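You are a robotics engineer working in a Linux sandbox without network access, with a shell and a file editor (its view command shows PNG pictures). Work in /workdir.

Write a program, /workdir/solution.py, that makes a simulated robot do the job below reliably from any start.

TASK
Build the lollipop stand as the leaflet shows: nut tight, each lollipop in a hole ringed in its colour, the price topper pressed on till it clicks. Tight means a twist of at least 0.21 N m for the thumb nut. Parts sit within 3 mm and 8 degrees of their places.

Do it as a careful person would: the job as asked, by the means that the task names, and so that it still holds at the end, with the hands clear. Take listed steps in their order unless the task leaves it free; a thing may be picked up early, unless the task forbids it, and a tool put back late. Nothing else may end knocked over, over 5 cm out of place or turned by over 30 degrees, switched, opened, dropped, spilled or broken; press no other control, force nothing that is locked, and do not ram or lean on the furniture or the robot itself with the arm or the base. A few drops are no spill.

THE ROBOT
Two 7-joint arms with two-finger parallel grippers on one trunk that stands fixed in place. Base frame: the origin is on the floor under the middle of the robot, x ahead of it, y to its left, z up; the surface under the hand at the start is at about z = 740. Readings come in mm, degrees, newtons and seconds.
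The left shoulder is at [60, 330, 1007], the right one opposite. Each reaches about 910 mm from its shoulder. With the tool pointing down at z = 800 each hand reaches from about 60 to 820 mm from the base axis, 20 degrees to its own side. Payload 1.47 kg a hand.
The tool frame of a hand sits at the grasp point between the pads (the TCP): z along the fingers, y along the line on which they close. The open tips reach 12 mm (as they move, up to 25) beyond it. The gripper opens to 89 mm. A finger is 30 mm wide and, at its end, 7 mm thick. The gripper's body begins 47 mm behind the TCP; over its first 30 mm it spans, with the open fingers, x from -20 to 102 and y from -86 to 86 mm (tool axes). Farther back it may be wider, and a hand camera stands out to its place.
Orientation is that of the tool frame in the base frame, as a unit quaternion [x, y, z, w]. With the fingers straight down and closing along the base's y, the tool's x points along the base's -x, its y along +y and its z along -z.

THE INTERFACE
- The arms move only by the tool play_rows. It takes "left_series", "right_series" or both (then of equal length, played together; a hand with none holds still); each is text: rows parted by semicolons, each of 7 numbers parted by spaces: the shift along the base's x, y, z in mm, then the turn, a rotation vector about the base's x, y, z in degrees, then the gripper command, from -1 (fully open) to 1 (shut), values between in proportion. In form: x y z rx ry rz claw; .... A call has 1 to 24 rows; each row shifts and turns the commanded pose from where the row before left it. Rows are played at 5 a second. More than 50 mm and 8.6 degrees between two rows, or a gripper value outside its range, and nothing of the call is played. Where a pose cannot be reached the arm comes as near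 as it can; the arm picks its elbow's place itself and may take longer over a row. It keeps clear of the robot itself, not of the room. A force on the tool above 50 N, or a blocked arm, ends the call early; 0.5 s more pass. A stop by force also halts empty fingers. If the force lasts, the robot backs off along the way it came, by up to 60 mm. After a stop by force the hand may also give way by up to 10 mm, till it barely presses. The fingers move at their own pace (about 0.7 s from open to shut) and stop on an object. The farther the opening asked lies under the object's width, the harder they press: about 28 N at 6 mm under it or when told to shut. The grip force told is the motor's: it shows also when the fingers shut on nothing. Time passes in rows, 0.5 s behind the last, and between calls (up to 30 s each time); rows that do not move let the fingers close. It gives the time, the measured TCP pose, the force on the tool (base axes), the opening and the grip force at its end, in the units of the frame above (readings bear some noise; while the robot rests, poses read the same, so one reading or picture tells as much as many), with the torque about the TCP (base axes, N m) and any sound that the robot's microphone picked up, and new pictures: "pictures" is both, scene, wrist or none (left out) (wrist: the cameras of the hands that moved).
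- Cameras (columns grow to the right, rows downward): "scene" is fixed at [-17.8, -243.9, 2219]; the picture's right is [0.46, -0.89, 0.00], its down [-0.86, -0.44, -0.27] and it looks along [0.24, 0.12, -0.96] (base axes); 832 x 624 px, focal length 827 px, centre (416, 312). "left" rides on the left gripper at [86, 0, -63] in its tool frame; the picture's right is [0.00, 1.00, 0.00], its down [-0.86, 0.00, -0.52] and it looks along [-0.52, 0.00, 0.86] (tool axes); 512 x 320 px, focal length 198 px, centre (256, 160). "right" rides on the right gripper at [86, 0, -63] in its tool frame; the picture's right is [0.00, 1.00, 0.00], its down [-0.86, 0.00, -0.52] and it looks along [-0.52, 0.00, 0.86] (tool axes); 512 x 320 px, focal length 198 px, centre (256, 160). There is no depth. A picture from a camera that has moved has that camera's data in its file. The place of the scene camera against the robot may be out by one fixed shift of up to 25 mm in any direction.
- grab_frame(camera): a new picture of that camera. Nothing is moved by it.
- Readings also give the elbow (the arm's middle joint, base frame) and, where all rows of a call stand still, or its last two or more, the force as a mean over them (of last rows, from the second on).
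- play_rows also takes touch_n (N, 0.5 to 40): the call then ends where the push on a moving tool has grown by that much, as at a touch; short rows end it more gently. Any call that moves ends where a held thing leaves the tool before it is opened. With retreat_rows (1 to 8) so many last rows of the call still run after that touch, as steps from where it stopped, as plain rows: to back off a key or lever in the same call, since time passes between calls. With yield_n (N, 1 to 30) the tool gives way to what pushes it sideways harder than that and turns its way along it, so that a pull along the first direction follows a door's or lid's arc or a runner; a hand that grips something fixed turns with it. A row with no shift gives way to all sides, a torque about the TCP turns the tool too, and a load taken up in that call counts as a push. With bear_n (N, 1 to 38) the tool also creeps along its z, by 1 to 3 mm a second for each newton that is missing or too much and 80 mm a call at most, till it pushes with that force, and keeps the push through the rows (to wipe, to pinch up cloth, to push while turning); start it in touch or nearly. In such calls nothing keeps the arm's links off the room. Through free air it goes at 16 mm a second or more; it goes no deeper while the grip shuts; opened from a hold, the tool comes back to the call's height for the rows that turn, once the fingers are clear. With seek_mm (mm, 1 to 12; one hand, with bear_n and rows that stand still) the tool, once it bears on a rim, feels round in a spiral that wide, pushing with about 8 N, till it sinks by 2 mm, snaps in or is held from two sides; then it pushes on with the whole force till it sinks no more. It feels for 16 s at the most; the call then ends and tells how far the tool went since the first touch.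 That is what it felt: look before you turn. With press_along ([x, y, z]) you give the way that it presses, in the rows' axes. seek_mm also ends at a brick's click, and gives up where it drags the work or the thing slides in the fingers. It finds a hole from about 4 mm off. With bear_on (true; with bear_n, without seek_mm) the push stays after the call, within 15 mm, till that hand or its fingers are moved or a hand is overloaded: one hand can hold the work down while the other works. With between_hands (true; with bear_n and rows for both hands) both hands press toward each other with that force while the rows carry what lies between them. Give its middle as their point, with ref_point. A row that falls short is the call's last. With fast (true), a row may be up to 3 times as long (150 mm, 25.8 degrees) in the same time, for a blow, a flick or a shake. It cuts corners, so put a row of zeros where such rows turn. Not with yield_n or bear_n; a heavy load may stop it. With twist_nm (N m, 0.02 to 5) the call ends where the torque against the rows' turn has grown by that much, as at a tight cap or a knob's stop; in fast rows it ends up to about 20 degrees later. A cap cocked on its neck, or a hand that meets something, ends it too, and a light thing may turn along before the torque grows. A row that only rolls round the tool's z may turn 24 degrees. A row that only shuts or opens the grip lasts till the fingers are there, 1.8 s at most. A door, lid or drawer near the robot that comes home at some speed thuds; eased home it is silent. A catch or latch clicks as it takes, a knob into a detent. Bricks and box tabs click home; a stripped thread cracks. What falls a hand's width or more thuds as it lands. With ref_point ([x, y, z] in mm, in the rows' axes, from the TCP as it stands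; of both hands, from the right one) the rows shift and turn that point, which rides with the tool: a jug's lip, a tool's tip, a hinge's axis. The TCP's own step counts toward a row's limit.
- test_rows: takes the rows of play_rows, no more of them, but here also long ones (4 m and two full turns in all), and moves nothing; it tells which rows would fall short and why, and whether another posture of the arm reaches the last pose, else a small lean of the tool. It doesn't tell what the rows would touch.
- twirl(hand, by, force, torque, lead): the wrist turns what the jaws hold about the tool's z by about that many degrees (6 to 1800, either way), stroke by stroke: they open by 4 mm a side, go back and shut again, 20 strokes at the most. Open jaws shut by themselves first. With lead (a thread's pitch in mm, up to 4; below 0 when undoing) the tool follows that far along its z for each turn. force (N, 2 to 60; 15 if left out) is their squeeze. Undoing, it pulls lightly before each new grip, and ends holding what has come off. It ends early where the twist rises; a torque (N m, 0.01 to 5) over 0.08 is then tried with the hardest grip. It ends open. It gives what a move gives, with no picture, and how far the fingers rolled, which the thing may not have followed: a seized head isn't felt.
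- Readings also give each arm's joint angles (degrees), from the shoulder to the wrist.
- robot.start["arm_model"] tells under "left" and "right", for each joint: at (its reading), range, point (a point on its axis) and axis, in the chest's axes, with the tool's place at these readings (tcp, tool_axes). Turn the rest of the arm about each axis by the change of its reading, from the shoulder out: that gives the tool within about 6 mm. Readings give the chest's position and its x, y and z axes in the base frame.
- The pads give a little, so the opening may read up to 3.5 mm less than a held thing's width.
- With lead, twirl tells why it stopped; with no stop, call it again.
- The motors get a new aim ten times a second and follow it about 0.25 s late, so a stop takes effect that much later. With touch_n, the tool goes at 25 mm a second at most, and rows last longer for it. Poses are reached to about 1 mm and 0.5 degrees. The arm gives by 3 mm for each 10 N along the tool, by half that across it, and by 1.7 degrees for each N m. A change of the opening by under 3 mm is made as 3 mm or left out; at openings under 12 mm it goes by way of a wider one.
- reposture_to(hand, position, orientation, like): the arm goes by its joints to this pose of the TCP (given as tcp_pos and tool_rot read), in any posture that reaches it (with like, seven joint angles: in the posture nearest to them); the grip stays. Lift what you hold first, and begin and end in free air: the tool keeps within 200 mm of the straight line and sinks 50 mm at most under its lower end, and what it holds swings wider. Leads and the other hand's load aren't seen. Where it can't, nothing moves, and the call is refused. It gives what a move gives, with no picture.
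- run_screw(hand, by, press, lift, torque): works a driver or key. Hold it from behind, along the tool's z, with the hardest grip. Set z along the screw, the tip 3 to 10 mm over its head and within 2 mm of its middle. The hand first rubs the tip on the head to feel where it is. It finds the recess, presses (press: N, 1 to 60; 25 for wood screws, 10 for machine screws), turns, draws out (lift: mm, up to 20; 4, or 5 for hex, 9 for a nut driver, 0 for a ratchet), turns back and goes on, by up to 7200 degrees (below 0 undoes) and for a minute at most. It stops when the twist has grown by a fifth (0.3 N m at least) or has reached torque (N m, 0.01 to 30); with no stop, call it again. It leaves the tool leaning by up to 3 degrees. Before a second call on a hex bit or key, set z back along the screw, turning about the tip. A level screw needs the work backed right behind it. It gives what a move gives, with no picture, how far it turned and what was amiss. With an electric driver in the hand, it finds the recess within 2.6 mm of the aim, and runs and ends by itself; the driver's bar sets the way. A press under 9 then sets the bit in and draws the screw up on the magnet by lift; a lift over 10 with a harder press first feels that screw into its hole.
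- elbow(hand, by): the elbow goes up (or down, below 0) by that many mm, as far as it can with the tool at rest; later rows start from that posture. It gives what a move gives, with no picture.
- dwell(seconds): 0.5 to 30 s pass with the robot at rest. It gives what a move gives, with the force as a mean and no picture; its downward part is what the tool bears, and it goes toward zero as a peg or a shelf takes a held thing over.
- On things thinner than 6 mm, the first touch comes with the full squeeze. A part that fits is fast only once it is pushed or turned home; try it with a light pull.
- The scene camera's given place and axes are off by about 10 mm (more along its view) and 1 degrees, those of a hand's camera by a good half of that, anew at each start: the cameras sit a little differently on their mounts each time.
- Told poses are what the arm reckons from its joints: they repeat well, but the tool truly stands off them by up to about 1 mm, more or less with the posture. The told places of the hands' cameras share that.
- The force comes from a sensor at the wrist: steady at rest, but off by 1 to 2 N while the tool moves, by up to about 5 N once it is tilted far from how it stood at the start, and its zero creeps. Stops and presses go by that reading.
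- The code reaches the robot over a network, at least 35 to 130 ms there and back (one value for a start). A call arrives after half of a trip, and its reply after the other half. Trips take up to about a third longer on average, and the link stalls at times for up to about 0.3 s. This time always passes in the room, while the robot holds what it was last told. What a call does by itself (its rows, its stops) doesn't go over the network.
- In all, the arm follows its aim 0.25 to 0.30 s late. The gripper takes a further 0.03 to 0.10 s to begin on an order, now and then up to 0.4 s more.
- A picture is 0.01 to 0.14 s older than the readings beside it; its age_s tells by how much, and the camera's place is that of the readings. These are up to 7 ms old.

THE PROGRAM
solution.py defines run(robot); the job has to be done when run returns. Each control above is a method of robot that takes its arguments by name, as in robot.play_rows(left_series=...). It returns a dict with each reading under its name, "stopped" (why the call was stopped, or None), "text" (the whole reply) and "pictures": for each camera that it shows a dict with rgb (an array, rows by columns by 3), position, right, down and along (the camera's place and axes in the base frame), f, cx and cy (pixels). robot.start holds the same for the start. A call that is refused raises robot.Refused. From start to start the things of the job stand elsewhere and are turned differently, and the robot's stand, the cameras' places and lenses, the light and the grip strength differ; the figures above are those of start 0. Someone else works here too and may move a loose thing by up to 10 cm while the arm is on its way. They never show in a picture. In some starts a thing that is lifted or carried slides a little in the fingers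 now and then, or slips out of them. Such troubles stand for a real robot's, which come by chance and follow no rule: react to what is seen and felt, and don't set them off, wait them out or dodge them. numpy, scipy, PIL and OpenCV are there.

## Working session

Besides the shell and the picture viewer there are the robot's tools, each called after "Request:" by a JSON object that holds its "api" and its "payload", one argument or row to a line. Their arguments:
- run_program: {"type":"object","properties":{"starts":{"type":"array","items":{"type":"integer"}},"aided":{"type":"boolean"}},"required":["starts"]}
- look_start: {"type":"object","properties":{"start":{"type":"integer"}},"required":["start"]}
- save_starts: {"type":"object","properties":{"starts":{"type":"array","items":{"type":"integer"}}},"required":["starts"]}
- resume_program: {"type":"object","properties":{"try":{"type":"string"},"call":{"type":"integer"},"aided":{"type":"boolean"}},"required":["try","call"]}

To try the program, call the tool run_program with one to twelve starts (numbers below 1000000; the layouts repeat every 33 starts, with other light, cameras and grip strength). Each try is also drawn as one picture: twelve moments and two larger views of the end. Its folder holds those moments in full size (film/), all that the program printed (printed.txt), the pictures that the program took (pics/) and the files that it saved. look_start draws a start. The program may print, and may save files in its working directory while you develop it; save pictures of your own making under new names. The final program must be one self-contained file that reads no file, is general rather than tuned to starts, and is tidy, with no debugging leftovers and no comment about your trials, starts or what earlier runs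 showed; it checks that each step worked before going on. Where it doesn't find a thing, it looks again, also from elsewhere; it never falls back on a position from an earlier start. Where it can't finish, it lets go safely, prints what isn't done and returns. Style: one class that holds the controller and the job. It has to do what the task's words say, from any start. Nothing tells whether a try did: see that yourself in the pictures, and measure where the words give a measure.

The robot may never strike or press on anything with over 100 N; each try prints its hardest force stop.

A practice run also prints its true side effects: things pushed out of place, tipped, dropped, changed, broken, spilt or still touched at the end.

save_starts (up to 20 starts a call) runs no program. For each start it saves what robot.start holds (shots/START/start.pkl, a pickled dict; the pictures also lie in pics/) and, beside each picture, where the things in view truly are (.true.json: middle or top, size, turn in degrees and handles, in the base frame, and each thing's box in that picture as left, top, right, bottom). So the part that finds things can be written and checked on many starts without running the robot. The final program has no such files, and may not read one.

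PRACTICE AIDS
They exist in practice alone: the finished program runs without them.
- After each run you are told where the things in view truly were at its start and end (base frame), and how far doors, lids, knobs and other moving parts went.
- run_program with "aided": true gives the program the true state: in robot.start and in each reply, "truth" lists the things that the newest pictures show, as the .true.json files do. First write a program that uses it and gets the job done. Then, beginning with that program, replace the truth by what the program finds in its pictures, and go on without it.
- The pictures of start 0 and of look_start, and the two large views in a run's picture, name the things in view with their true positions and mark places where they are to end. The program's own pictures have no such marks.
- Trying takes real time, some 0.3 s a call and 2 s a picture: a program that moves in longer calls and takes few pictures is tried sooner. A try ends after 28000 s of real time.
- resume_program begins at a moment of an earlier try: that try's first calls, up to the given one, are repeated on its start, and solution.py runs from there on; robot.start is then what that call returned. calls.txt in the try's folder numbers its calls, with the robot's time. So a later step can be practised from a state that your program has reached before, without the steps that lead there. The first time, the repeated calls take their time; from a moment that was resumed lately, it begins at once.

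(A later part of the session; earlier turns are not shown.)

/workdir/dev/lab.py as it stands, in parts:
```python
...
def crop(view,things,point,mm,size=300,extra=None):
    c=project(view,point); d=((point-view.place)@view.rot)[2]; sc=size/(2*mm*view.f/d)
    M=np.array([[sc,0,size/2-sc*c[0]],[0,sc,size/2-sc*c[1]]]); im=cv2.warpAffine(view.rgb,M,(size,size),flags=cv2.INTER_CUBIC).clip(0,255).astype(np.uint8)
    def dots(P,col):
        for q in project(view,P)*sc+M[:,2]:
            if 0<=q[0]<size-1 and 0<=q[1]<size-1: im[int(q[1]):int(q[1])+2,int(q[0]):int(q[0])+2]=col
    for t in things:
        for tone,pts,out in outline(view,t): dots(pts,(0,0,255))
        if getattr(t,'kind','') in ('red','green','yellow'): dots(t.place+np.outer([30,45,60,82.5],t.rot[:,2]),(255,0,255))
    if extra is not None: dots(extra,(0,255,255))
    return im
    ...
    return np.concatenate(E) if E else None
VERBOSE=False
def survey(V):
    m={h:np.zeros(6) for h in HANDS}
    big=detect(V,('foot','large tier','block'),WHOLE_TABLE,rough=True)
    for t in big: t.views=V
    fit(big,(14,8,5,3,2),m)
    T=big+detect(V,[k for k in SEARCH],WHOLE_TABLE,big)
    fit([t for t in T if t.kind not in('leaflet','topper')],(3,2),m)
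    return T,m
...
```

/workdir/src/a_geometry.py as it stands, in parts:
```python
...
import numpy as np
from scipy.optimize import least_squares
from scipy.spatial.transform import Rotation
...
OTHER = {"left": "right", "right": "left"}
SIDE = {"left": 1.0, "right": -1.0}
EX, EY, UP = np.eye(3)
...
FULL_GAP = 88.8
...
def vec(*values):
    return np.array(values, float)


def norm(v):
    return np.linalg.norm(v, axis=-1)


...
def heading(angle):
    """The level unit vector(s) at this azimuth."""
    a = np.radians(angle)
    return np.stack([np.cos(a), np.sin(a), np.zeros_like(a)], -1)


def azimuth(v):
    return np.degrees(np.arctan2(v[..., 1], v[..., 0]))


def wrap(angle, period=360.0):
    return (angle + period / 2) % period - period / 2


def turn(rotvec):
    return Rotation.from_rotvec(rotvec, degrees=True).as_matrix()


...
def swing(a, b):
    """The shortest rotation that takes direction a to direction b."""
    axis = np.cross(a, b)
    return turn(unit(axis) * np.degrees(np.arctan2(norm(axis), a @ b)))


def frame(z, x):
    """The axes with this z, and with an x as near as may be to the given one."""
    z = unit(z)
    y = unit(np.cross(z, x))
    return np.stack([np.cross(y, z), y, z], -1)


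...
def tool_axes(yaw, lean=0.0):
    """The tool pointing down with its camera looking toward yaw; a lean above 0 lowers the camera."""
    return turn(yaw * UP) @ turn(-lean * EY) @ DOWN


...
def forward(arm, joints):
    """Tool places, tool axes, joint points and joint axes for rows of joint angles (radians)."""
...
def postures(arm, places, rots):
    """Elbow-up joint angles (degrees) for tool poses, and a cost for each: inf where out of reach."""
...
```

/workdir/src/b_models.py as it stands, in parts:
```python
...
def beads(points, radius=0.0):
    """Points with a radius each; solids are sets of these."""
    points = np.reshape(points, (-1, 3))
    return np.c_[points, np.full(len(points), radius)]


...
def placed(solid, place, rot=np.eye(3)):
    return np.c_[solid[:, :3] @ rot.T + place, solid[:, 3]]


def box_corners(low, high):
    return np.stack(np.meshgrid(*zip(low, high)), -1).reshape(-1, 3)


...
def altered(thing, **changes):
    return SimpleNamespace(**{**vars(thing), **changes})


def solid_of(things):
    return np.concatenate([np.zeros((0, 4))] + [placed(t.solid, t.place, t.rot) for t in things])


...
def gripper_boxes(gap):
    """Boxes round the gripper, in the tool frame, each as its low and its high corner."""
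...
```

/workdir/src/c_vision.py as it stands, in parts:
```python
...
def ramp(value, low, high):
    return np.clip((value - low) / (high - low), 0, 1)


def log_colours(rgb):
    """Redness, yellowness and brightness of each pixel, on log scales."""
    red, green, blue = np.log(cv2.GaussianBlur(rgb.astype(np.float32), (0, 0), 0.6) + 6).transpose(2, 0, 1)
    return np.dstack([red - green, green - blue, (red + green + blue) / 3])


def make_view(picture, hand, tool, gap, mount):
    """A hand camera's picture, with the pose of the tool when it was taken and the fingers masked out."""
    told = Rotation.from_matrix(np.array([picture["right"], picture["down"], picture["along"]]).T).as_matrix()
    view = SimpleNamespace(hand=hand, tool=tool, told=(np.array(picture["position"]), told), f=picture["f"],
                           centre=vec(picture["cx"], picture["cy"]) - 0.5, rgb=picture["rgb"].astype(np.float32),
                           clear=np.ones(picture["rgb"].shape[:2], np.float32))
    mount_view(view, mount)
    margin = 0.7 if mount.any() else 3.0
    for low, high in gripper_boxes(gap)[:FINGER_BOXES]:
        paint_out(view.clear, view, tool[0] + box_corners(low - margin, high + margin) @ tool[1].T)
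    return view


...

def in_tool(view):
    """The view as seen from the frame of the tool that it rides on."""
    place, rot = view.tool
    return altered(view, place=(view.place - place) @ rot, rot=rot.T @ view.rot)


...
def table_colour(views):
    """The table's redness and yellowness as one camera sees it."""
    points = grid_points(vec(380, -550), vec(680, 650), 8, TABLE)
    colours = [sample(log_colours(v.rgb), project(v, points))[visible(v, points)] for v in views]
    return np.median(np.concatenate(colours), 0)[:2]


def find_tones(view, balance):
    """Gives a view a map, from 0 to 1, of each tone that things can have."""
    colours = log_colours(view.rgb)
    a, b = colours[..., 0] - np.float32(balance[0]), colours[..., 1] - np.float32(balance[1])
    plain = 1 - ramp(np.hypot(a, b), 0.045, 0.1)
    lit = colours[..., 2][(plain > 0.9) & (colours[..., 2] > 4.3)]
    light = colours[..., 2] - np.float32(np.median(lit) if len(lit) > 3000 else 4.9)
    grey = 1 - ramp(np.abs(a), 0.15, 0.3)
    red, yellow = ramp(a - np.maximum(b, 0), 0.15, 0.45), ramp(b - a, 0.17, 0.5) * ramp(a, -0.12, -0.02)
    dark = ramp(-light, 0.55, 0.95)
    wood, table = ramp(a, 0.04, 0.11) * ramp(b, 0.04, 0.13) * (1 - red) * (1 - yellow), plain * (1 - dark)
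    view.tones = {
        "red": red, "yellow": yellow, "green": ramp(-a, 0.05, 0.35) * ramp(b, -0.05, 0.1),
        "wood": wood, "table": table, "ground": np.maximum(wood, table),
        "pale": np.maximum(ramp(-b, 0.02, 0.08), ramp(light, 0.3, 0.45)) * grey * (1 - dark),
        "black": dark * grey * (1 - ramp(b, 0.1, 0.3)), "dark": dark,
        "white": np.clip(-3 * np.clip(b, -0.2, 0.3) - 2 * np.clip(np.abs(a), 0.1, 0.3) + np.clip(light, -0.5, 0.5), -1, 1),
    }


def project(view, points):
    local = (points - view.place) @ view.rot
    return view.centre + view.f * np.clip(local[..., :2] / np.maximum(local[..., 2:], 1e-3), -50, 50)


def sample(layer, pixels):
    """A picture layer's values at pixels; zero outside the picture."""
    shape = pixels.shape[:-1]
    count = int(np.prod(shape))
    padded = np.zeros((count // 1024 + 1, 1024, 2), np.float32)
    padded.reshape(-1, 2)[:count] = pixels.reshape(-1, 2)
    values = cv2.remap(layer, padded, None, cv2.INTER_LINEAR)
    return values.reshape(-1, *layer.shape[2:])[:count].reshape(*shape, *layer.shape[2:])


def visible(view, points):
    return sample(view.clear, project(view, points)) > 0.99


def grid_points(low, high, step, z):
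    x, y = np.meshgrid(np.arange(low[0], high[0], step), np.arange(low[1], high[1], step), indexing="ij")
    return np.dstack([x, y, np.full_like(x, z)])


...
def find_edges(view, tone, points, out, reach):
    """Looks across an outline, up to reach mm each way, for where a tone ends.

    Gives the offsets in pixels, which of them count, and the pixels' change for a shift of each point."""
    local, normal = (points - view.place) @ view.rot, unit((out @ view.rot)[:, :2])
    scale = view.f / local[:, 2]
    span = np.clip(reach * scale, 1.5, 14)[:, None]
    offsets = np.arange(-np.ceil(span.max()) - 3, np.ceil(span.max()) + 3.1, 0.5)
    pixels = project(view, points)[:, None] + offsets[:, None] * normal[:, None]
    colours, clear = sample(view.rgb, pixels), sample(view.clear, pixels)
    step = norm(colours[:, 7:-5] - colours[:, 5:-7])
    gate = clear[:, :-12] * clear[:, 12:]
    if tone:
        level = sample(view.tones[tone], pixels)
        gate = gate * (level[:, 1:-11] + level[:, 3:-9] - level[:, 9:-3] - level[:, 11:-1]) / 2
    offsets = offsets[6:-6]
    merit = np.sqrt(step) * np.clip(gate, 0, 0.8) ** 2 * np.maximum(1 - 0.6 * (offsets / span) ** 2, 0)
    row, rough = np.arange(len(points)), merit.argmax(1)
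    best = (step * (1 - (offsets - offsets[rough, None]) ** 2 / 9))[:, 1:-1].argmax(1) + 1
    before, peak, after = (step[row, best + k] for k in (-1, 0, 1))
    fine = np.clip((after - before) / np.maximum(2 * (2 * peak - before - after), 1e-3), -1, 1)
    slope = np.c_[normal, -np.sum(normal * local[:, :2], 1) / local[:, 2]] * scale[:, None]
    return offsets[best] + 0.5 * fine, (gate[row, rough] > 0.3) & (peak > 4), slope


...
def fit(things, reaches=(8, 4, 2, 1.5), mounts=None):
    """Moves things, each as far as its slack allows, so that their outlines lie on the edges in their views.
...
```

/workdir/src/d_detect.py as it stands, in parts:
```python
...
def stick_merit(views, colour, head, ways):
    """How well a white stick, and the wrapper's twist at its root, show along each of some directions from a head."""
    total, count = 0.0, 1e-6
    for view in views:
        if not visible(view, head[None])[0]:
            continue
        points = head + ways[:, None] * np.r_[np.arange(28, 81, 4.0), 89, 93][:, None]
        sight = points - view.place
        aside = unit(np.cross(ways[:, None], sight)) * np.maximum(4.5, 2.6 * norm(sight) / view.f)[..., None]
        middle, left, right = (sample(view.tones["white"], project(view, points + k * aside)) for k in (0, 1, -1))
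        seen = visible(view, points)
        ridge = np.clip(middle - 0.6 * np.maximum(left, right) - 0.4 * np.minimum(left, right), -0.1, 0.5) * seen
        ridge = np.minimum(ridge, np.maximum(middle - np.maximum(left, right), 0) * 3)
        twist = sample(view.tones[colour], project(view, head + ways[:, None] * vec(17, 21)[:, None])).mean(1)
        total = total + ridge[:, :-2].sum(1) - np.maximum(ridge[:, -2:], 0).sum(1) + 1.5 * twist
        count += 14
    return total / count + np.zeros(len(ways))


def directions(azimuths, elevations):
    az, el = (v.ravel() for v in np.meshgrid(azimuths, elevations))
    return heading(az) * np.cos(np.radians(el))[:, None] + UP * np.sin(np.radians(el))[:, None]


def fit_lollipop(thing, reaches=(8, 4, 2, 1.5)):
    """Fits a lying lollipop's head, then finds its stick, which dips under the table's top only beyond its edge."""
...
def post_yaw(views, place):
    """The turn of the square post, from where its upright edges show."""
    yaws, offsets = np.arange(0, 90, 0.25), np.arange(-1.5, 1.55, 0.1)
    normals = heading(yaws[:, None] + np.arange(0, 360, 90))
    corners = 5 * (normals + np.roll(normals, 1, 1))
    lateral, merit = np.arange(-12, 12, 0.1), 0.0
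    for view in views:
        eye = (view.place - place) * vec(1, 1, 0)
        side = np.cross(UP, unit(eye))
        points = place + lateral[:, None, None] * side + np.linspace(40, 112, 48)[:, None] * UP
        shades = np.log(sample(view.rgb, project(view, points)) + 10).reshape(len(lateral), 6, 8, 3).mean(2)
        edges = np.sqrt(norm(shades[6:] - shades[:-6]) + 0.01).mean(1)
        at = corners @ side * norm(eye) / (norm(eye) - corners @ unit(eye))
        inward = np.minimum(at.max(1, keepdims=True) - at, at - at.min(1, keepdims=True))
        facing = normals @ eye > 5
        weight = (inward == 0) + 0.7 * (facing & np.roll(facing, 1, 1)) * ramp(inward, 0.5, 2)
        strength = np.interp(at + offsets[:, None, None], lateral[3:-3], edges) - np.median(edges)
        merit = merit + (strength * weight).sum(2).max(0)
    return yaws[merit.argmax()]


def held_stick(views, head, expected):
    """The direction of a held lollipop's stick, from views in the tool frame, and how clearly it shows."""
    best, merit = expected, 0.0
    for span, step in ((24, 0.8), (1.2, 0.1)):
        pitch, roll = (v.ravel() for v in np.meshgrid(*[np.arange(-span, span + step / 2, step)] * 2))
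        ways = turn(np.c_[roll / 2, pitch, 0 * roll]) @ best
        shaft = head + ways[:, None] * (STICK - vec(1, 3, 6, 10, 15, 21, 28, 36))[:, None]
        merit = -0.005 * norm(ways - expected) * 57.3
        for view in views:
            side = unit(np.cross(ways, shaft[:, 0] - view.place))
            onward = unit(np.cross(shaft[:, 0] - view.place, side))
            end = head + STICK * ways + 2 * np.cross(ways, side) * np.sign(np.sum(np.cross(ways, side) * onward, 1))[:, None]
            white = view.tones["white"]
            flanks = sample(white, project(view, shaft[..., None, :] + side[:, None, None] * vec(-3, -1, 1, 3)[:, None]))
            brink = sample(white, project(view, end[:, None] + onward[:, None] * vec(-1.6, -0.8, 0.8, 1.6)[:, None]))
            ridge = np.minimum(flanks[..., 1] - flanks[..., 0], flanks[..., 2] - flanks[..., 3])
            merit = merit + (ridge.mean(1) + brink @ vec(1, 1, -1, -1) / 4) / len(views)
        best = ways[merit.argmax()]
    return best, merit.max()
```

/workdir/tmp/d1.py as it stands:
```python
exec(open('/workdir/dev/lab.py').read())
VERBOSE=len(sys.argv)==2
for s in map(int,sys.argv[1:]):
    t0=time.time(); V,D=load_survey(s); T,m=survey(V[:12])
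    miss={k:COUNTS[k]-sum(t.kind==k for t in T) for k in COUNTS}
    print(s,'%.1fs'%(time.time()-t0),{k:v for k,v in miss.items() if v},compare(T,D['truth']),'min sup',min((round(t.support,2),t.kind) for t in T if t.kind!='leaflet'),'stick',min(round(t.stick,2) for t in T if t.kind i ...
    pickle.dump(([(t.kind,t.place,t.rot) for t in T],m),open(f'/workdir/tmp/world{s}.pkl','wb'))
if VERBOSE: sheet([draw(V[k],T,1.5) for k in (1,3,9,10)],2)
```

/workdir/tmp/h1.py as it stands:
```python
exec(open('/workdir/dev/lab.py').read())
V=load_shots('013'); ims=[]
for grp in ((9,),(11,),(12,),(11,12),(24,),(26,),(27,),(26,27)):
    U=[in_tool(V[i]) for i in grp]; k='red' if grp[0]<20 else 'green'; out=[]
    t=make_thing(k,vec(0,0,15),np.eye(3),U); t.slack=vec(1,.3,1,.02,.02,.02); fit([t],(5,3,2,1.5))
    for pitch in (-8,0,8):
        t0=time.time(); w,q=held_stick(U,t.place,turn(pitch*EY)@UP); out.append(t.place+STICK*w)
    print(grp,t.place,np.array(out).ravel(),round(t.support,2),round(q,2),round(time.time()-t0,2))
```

```bash
cd /workdir && python - <<'E'
s=open('src/c_vision.py').read()
s=s.replace('''rgb=picture["rgb"].astype(np.float32),
                           clear=np.ones(picture["rgb"].shape[:2], np.float32))''','''rgb=np.array(picture["rgb"], np.uint8),
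                           clear=np.full(picture["rgb"].shape[:2], 255, np.uint8))''')
s=s.replace('''def in_tool(view):
    """The view as seen from the frame of the tool that it rides on."""
    place, rot = view.tool
''','''def in_frame(view, place, rot):
    """The view with its camera's pose given in another frame."""
''')
s=s.replace('''colours = [sample(log_colours(v.rgb), project(v, points))[visible(v, points)] for v in views]''','''colours = [255 * sample(log_colours(v.rgb), project(v, points))[visible(v, points)] for v in views]''')
s=s.replace("    view.tones = {\n","    tones = {\n")
s=s.replace('''        "white": np.clip(-3 * np.clip(b, -0.2, 0.3) - 2 * np.clip(np.abs(a), 0.1, 0.3) + np.clip(light, -0.5, 0.5), -1, 1),
    }
''','''        "white": ramp(np.clip(light, -0.5, 0.5) - 3 * np.clip(b, -0.2, 0.3) - 2 * np.clip(np.abs(a), 0.1, 0.3), -1, 1),
    }
    view.tones = {tone: np.uint8(255 * level + 0.5) for tone, level in tones.items()}
''')
s=s.replace('''"""A picture layer's values at pixels; zero outside the picture."""''','''"""A picture layer's values at pixels, as shares of 255; zero outside the picture."""''')
s=s.replace("[:count].reshape(*shape, *layer.shape[2:])\n","[:count].reshape(*shape, *layer.shape[2:]) / np.float32(255)\n")
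s=s.replace("(peak > 4)","(peak > 0.016)").replace("np.maximum(2 * (2 * peak - before - after), 1e-3)","np.maximum(2 * (2 * peak - before - after), 1e-5)")
open('src/c_vision.py','w').write(s)
s=open('src/d_detect.py').read()
s=s.replace('middle, left, right = (sample(view.tones["white"]','middle, left, right = (2 * sample(view.tones["white"]')
s=s.replace("project(view, points)) + 10).reshape","project(view, points)) + 0.04).reshape")
s=s.replace("merit = merit + (ridge.mean(1) + brink @ vec(1, 1, -1, -1) / 4) / len(views)","merit = merit + (2 * ridge.mean(1) + brink @ vec(1, 1, -1, -1) / 2) / len(views)")
s=s.replace("merit = -0.005 * norm(ways - expected) * 57.3","merit = -0.3 * norm(ways - expected)")
open('src/d_detect.py','w').write(s)
s=open('dev/lab.py').read()
s=s.replace("im=cv2.warpAffine(view.rgb,M","im=cv2.warpAffine(np.float32(view.rgb),M")
s=s.replace("""fit([t for t in T if t.kind not in('leaflet','topper')],(3,2),m)""","""fit([t for t in T if t.kind in CALIBRATING],(3,2),m)
    for t in T:
        if t.kind in COLOURS: fit_lollipop(t,(3,2))
        elif t.kind not in CALIBRATING: fit([t],(3,2))""").replace("VERBOSE=False","VERBOSE=False\nCALIBRATING=('foot','large tier','small tier','block','spacer','collar','nut')")
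open('dev/lab.py','w').write(s)
E
cat > src/e_planning.py <<'E'


# ---------------------------------------------------------------- planning

HOVER = 75.0
HUB = 18.0
NO_POSE = (np.zeros(3), np.eye(3))


def compose(pose, local):
    return pose[0] + pose[1] @ local[0], pose[1] @ local[1]


def inverse(pose):
    return -pose[0] @ pose[1], pose[1].T


def pose_of(thing):
    return thing.place, thing.rot


def put(thing, pose):
    return altered(thing, place=pose[0], rot=pose[1])


def raised(pose, height):
    return pose[0] + height * UP, pose[1]


def backed(pose, distance):
    return pose[0] - distance * pose[1][:, 2], pose[1]


def clearance(pose, gap, solid):
    """How far the gripper keeps from a solid, up to 30 mm."""
    local = (solid[:, :3] - pose[0]) @ pose[1]
    near = np.all((local > vec(-95, -120, -295)) & (local < vec(150, 120, 65)), 1)
    low, high = gripper_boxes(gap).transpose(1, 0, 2)
    outside = np.maximum(np.maximum(low - local[near, None], local[near, None] - high), 0)
    return np.min(norm(outside) - solid[near, 3:], initial=30.0)


def arm_clearance(arm, joints, solid):
    """How far the forearm and the wrist keep from a solid, for each row of joint angles."""
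    place, rot, points, _ = forward(arm, np.radians(joints))
    tall = solid[solid[:, 2] > TABLE + 90]
    if not len(tall):
        return np.full(len(joints), np.inf)
    bones = np.concatenate([np.linspace(points[:, 3], points[:, 5], 9), np.linspace(points[:, 5], place - 200 * rot[:, :, 2], 4)])
    return cKDTree(tall[:, :3]).query(bones)[0].min(0) - 62


def gripper_corners(gap):
    return np.concatenate([box_corners(low, high) for low, high in gripper_boxes(gap)])


def gripper_solid(pose, gap):
    points = [np.stack(np.meshgrid(*(np.linspace(a, b, int((b - a) / 12) + 2) for a, b in zip(low, high))), -1).reshape(-1, 3)
              for low, high in gripper_boxes(gap)]
    return placed(beads(np.concatenate(points)), *pose)


def above(pose, gaps, floor):
    """The pose, raised as far as it takes to keep the gripper over a floor at these openings."""
    lowest = pose[0][2] + min((gripper_corners(gap) @ pose[1][2]).min() for gap in gaps)
    return raised(pose, max(floor - lowest, 0.0))


def tightness(room, wanted=8.0, least=1.5):
    """The cost of having only so much room."""
    return np.where(room < least, np.inf, 6 * (np.maximum(wanted - room, 0) / wanted) ** 2)


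def reach_costs(arm, poses, solid, lift=0.0):
    """What it costs an arm to take each of some poses, and to stand that much higher."""
    places, rots = (np.array(part) for part in zip(*poses))
    joints, costs = postures(arm, places, rots)
    able = np.flatnonzero(np.isfinite(costs))
    if len(able):
        costs[able] += tightness(arm_clearance(arm, joints[able], solid), 30, 5)
        if lift:
            costs[able] = np.maximum(costs[able], postures(arm, places[able] + lift * UP, rots[able])[1])
    return costs


def descent_room(pose, opening, width, solid):
    """The least room that the gripper has as it comes straight down to a pose and closes."""
    solid = solid[norm(solid[:, :2] - pose[0][:2]) < 300]
    room = min(clearance(pose, gap, solid) for gap in (opening, (opening + width) / 2, width))
    for height in (8, 18, 30, 50, 75, 110, 150):
        if room > 0 and pose[0][2] + height < solid[:, 2].max(initial=0) + 60:
            room = min(room, clearance(raised(pose, height), opening, solid))
    return room


def make_grasp(pose, opening, width, cost, **more):
    return SimpleNamespace(pose=pose, opening=opening, width=width, cost=cost, **more)


def upright_grip(kind, place, yaw, lean):
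    """The tool's pose round an upright part whose origin is at a place."""
    rot = tool_axes(yaw, lean)
    floor = place[2] + {"large tier": HUB, "small tier": HUB, "foot": 112}.get(kind, 0) + 2
    pad = vec(max(lean / 3, -8) if lean <= 0 else 1, 0, 24)
    return above((vec(place[0], place[1], floor - 20) - rot @ pad, rot), [30], floor)


def upright_grasps(thing, leans):
    width = 32.0 if thing.kind in ("large tier", "small tier", "collar") else 29.7
    return [make_grasp(upright_grip(thing.kind, thing.place, yaw, lean), opening, width, cost + 0.5 * rank, yaw=yaw, lean=lean)
            for rank, lean in enumerate(leans) for yaw in range(0, 360, 10) for opening, cost in ((50, 0), (40, 1.5))]


def post_grasps(foot):
    yaws = azimuth(foot.rot[:, 0]) + np.arange(0, 360, 90)
    return [make_grasp(upright_grip("foot", foot.place, yaw, lean), 45, 10, abs(lean) / 15)
            for yaw in yaws for lean in (0, -12, 12)] + \
           [make_grasp(compose(upright_grip("foot", foot.place, yaw, lean), (-12 * UP, np.eye(3))), 45, 10, 3)
            for yaw in yaws for lean in (-28, 28)]


def crosswise_poses(thing, along, depth, gaps):
    """Tool poses, each with a cost, that close across a lying thing's axis at a point along it."""
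    way = thing.rot[:, 2]
    for yaw in azimuth(way) + vec(0, 180):
        for lean in (0, 12, -12, 24, -24, 36, -36):
            for roll in (0, 8, -8, 16, -16):
                rot = turn(roll * way) @ tool_axes(yaw, lean)
                pose = above((thing.place + along * way - (25 - depth) * rot[:, 2], rot), gaps, TABLE + 1.5)
                yield pose, (np.degrees(np.arcsin(way @ rot[:, 2])) / 22) ** 2 + (lean / 30) ** 2 + (roll / 10) ** 2


def stick_grasps(thing):
    grasps, own = [], placed(thing.solid[:4], *pose_of(thing))
    stick = thing.place + np.arange(25, STICK)[:, None] * thing.rot[:, 2]
    for along, dear in ((43, 0.0), (53, 0.6), (63, 1.5)):
        for opening, narrow in ((26, 0.0), (15, 2.0)):
            for pose, cost in crosswise_poses(thing, along, 9, (opening, 4)):
                local = (stick - pose[0]) @ pose[1]
                bite = np.sum((np.abs(local[:, 0]) < 14) & (local[:, 2] < 23))
                if bite >= 10 and np.abs(local[int(along) - 25, 1]) < opening / 2 - 4.5 and clearance(pose, 4, own) > 0.5:
                    grasps.append(make_grasp(pose, opening, 4.0, cost + dear + narrow + (28 - bite) / 8))
    return grasps


def head_grasps(thing):
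    grasps = []
    for yaw in azimuth(thing.rot[:, 2]) + np.array([0, 15, -15, 30, -30])[:, None] + vec(0, 180):
        for side in yaw:
            for lean in (0, 15, -15, 30, -30, 45, -45):
                for roll in (0, 15, -15, 28, -28):
                    rot = tool_axes(side, lean) @ turn(roll * EX)
                    pose = above((thing.place - 15 * rot[:, 2], rot), (38, 25), TABLE + 1.5)
                    x, y, z = (thing.place - pose[0]) @ rot
                    if z < 21 and abs(x) < 9 and abs(y) < 3:
                        grasps.append(make_grasp(pose, 38, 2 * HEAD, 2 + (lean / 30) ** 2 + (roll / 15) ** 2))
    return grasps


def socket_grasps(thing):
    sign = placed(thing.solid[thing.solid[:, 2] > 40], *pose_of(thing))
    return [make_grasp(pose, opening, 25.0, cost + narrow) for opening, narrow in ((44, 0.0), (35, 1.5))
            for pose, cost in crosswise_poses(thing, 7, 11, (opening, 25))
            if ((thing.place + 7 * thing.rot[:, 2] - pose[0]) @ pose[1])[2] < 21 and clearance(pose, 25, sign) > 4]


def all_grasps(thing):
    """Every way of taking a thing that serves to move it."""
    if thing.kind in COLOURS:
        return stick_grasps(thing) + head_grasps(thing)
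    if thing.kind == "topper":
        return socket_grasps(thing)
    return post_grasps(thing) if thing.kind == "foot" else upright_grasps(thing, (0, -12, 15, -24, 30, -35, 42))


def best_grasp(arms, grasps, solid, sequel=lambda hand, grasp: (0.0, None), limit=np.inf):
    """The cheapest grasp that a hand can reach and has room for, or None.

    The sequel gives the cost of what follows a grasp, and the plan for it."""
    if not grasps:
        return None
    options = [(cost + grasp.cost, hand, grasp) for hand, arm in arms.items()
               for cost, grasp in zip(reach_costs(arm, [g.pose for g in grasps], solid, HOVER), grasps)]
    best = None
    for cost, hand, grasp in sorted(options, key=lambda option: option[0]):
        if cost >= limit:
            break
        later, plan = sequel(hand, grasp)
        if cost + later < limit:
            cost += later + tightness(descent_room(grasp.pose, grasp.opening, grasp.width, solid))
            if cost < limit:
                best, limit = altered(grasp, hand=hand, cost=float(cost), plan=plan), cost
    return best


def delivery_costs(arm, poses, gap, solid, lift):
    """What it costs an arm to bring a thing down to each of some tool poses and to open there."""
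    costs = reach_costs(arm, poses, solid, lift)
    for k in np.flatnonzero(np.isfinite(costs)):
        costs[k] += tightness(min(clearance(raised(poses[k], height), gap, solid) for height in (0, 25)))
    return costs


def axial_grip(kind, lean):
    """A lollipop's or the topper's pose in the hand that sets it upright with this lean of the tool."""
    rot = turn(lean * EY)
    if kind == "topper":
        return 10 * UP + SIGN * rot[:, 2], rot @ turn(180 * EY)
    return 15 * UP, rot


def taking_poses(kind, giving, lean):
    """The poses in which the second hand may take a thing from the first; all in the thing's frame."""
    if kind == "topper":
        turns = [np.eye(3), turn(180 * UP)]
    else:
        turns = [frame(UP, giving[1][:, 2])]
    return [compose((0 * UP, rot), inverse(axial_grip(kind, lean))) for rot in turns]


def passing_room(giving, opening, taking):
    """The room between two grippers that hold one thing, as the second comes on and the first opens."""
    first = gripper_solid(giving, opening)
    return min(clearance(backed(taking, distance), 45, first) for distance in (0, 30))


def meeting(arms, giver, held, taking, solid):
    """The giving hand's pose at which both arms meet most easily, low over a free part of the table."""
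    taker, taking = OTHER[giver], compose(pose_of(held), taking)
    pair = frame(UP + taking[1][:, 2], UP - taking[1][:, 2])
    options = [(vec(x, y, z), skew) for x in (340, 400, 460, 520) for y in range(-250, 301, 50)
               for z in (860, 910, 970, 1040) for skew in (0, 25, -25)]
    rots = {skew: frame(-UP, heading(skew - 90 * SIDE[giver])) @ pair.T for skew in (0, 25, -25)}
    poses = [(middle - rots[skew] @ held.place, rots[skew]) for middle, skew in options]
    costs = np.array([(z - 860) / 90 + ((x - 460) / 80) ** 2 + (y / 300) ** 2 + abs(skew) / 40 for (x, y, z), skew in options])
    costs += reach_costs(arms[giver], poses, solid) + reach_costs(arms[taker], [compose(p, taking) for p in poses], solid)
    tree, best, limit = cKDTree(solid[:, :3]), None, np.inf
    for k in np.argsort(costs):
        if costs[k] >= limit:
            break
        carried = solid_of([put(held, compose(poses[k], pose_of(held)))])[:, :3]
        tools = [poses[k], compose(poses[k], taking)]
        room = min(tree.query(carried)[0].min() - 20, *(clearance(tool, 45, solid) for tool in tools),
                   *(tool[0][2] + (gripper_corners(45) @ tool[1][2]).min() - TABLE for tool in tools))
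        under = solid[norm(solid[:, :2] - options[k][0][:2]) < 70, 2].max(initial=TABLE) - TABLE
        cost = costs[k] + tightness(room, 30, 12) + min(under / 25, 3)
        if cost < limit:
            best, limit = poses[k], cost
    return best


def at_rest(thing):
    """A thing's height and axes when it lies on the bare table."""
    if thing.kind not in (*COLOURS, "topper"):
        return TABLE, thing.rot
    way = thing.rot[:, 2]
    return TABLE + HEAD, swing(way, directions(azimuth(way), RESTING)[0]) @ thing.rot


def free_spot(arms, hand, users, thing, held, gap, solid, keep_off):
    """The tool's pose that lays a held thing on a free part of the table, where the users' hands reach it well."""
    height, rot = at_rest(thing)
    tree = cKDTree(solid[:, :2])
    body = placed(thing.solid, 0 * UP, rot)
    middle = (body[:, :3].min(0) + body[:, :3].max(0)) / 2 * vec(1, 1, 0)
    size = norm(body[:, :2] - middle[:2]).max()
    spots = grid_points(vec(340 + min(size, 45), -480), vec(700, 700), 20, height).reshape(-1, 3)
    room = tree.query(spots[:, :2])[0] - size
    costs = tightness(room, 60, 12) + norm(spots - thing.place) / 400
    if keep_off is not None:
        costs += tightness(norm(spots[:, :2] - keep_off[:2]) - size - 92, 110, 50)
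    for user in users:
        far = norm(spots[:, :2] - arms[user].points[0, :2])
        costs += np.where(far > 680, np.inf, (np.maximum(far - 540, 0) / 70) ** 2 + (np.maximum(330 - far, 0) / 60) ** 2)
    best, limit = None, np.inf
    for k in np.argsort(costs)[:12]:
        if costs[k] < limit:
            poses = [compose((spots[k] - spin @ middle, spin @ rot), inverse(pose_of(held)))
                     for spin in turn(np.arange(0, 360, 20.0)[:, None] * UP)]
            total = costs[k] + delivery_costs(arms[hand], poses, gap, solid, HOVER)
            if total.min() < limit:
                best, limit = poses[total.argmin()], total.min()
    return best


def viewpoints(arm, target, distance, count, solid):
    """Tool poses, in the order to take them, from which the hand's camera looks at a target from several sides."""
    options = [(yaw, lean) for lean in (0, -15, -30) for yaw in range(0, 360, 10)]
    poses = []
    for yaw, lean in options:
        rot = tool_axes(yaw, lean)
        aside = 25 * (-1) ** (yaw // 10)
        poses.append((target - rot @ (vec(86, aside, -63) + distance * vec(-0.52, 0, 0.86)), rot))
    yaws, leans = np.array(options).T
    costs = 3 * reach_costs(arm, poses, solid) - leans / 10
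    for k in np.flatnonzero(np.isfinite(costs)):
        costs[k] += tightness(clearance(poses[k], FULL_GAP, solid), 25, 12)
    chosen = []
    while len(chosen) < count and np.isfinite(costs.min()):
        chosen.append(costs.argmin())
        apart_by = yaws - yaws[chosen[-1]]
        costs += 5 * np.exp(-(wrap(apart_by) / 45) ** 2) + 1.5 * np.exp(-(wrap(apart_by, 90) / 12) ** 2)
        costs[chosen[-1]] = np.inf
    return sorted((poses[k] for k in chosen), key=lambda pose: postures(arm, *pose)[0][0, 6])
E
sed -i 's/^from scipy.optimize import least_squares$/from scipy.spatial import cKDTree/' src/a_geometry.py
sed -i 's/in_tool(V\[i\])/in_frame(V[i],*V[i].tool)/' tmp/h1.py; python tmp/h1.py | sed -n '2p;3p;6p'
(python tmp/d1.py 33 34 35 36 37 38 > tmp/o1.txt 2>&1 & python tmp/d1.py 39 40 41 42 43 > tmp/o2.txt 2>&1; wait); cat tmp/o1.txt tmp/o2.txt | sed 's/np.float64//'
```

```text
(11,) [ 0.32  0.08 15.33] [-1.12 -0.07 97.81 -1.12 -0.07 97.81 -1.12 -0.07 97.81] 0.52 0.9 0.01
(12,) [ 0.28  0.07 15.36] [-1.01 -0.29 97.85 -1.01 -0.29 97.85 -1.01 -0.29 97.85] 0.57 0.88 0.01
(26,) [ 0.44  0.05 15.25] [-0.28 -0.53 97.75 -0.28 -0.53 97.75 -0.28 -0.53 97.75] 0.74 1.1 0.01
33 9.9s {} [('green', [317, -412, 751], [-1.4, -2.1, -3.1])] min sup ((0.6), 'yellow') stick 0.28
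34 8.7s {} [('green', [428, -388, 769], [-0.2, 0.7, -3.4])] min sup ((0.63), 'topper') stick 0.35
35 9.2s {} [('foot', [642, 128, 828], [-63.0, -71.5, -0.0])] min sup ((0.67), 'yellow') stick 0.33
36 8.8s {} [] min sup ((0.68), 'yellow') stick 0.33
37 7.2s {} [('foot', [566, -36, 828], [-57.1, -25.0, -0.0])] min sup ((0.62), 'yellow') stick 0.26
38 6.8s {} [('green', [244, -271, 748], [4.0, -1.6, 3.6])] min sup ((0.69), 'topper') stick 0.28
39 9.6s {} [('red', [325, -433, 748], [1.3, 0.7, 4.5])] min sup ((0.69), 'topper') stick 0.32
40 9.2s {'yellow': 1} [('yellow', [300, -414, 748], [0.9, 1.0, 7.2]), ('yellow', [284, -325, 748], [16.9, -88.0, 7.2])] min sup ((0.68), 'red') stick 0.27
41 9.1s {} [] min sup ((0.68), 'topper') stick 0.35
42 8.9s {} [] min sup ((0.67), 'green') stick 0.31
43 7.3s {} [] min sup ((0.64), 'red') stick 0.32
```

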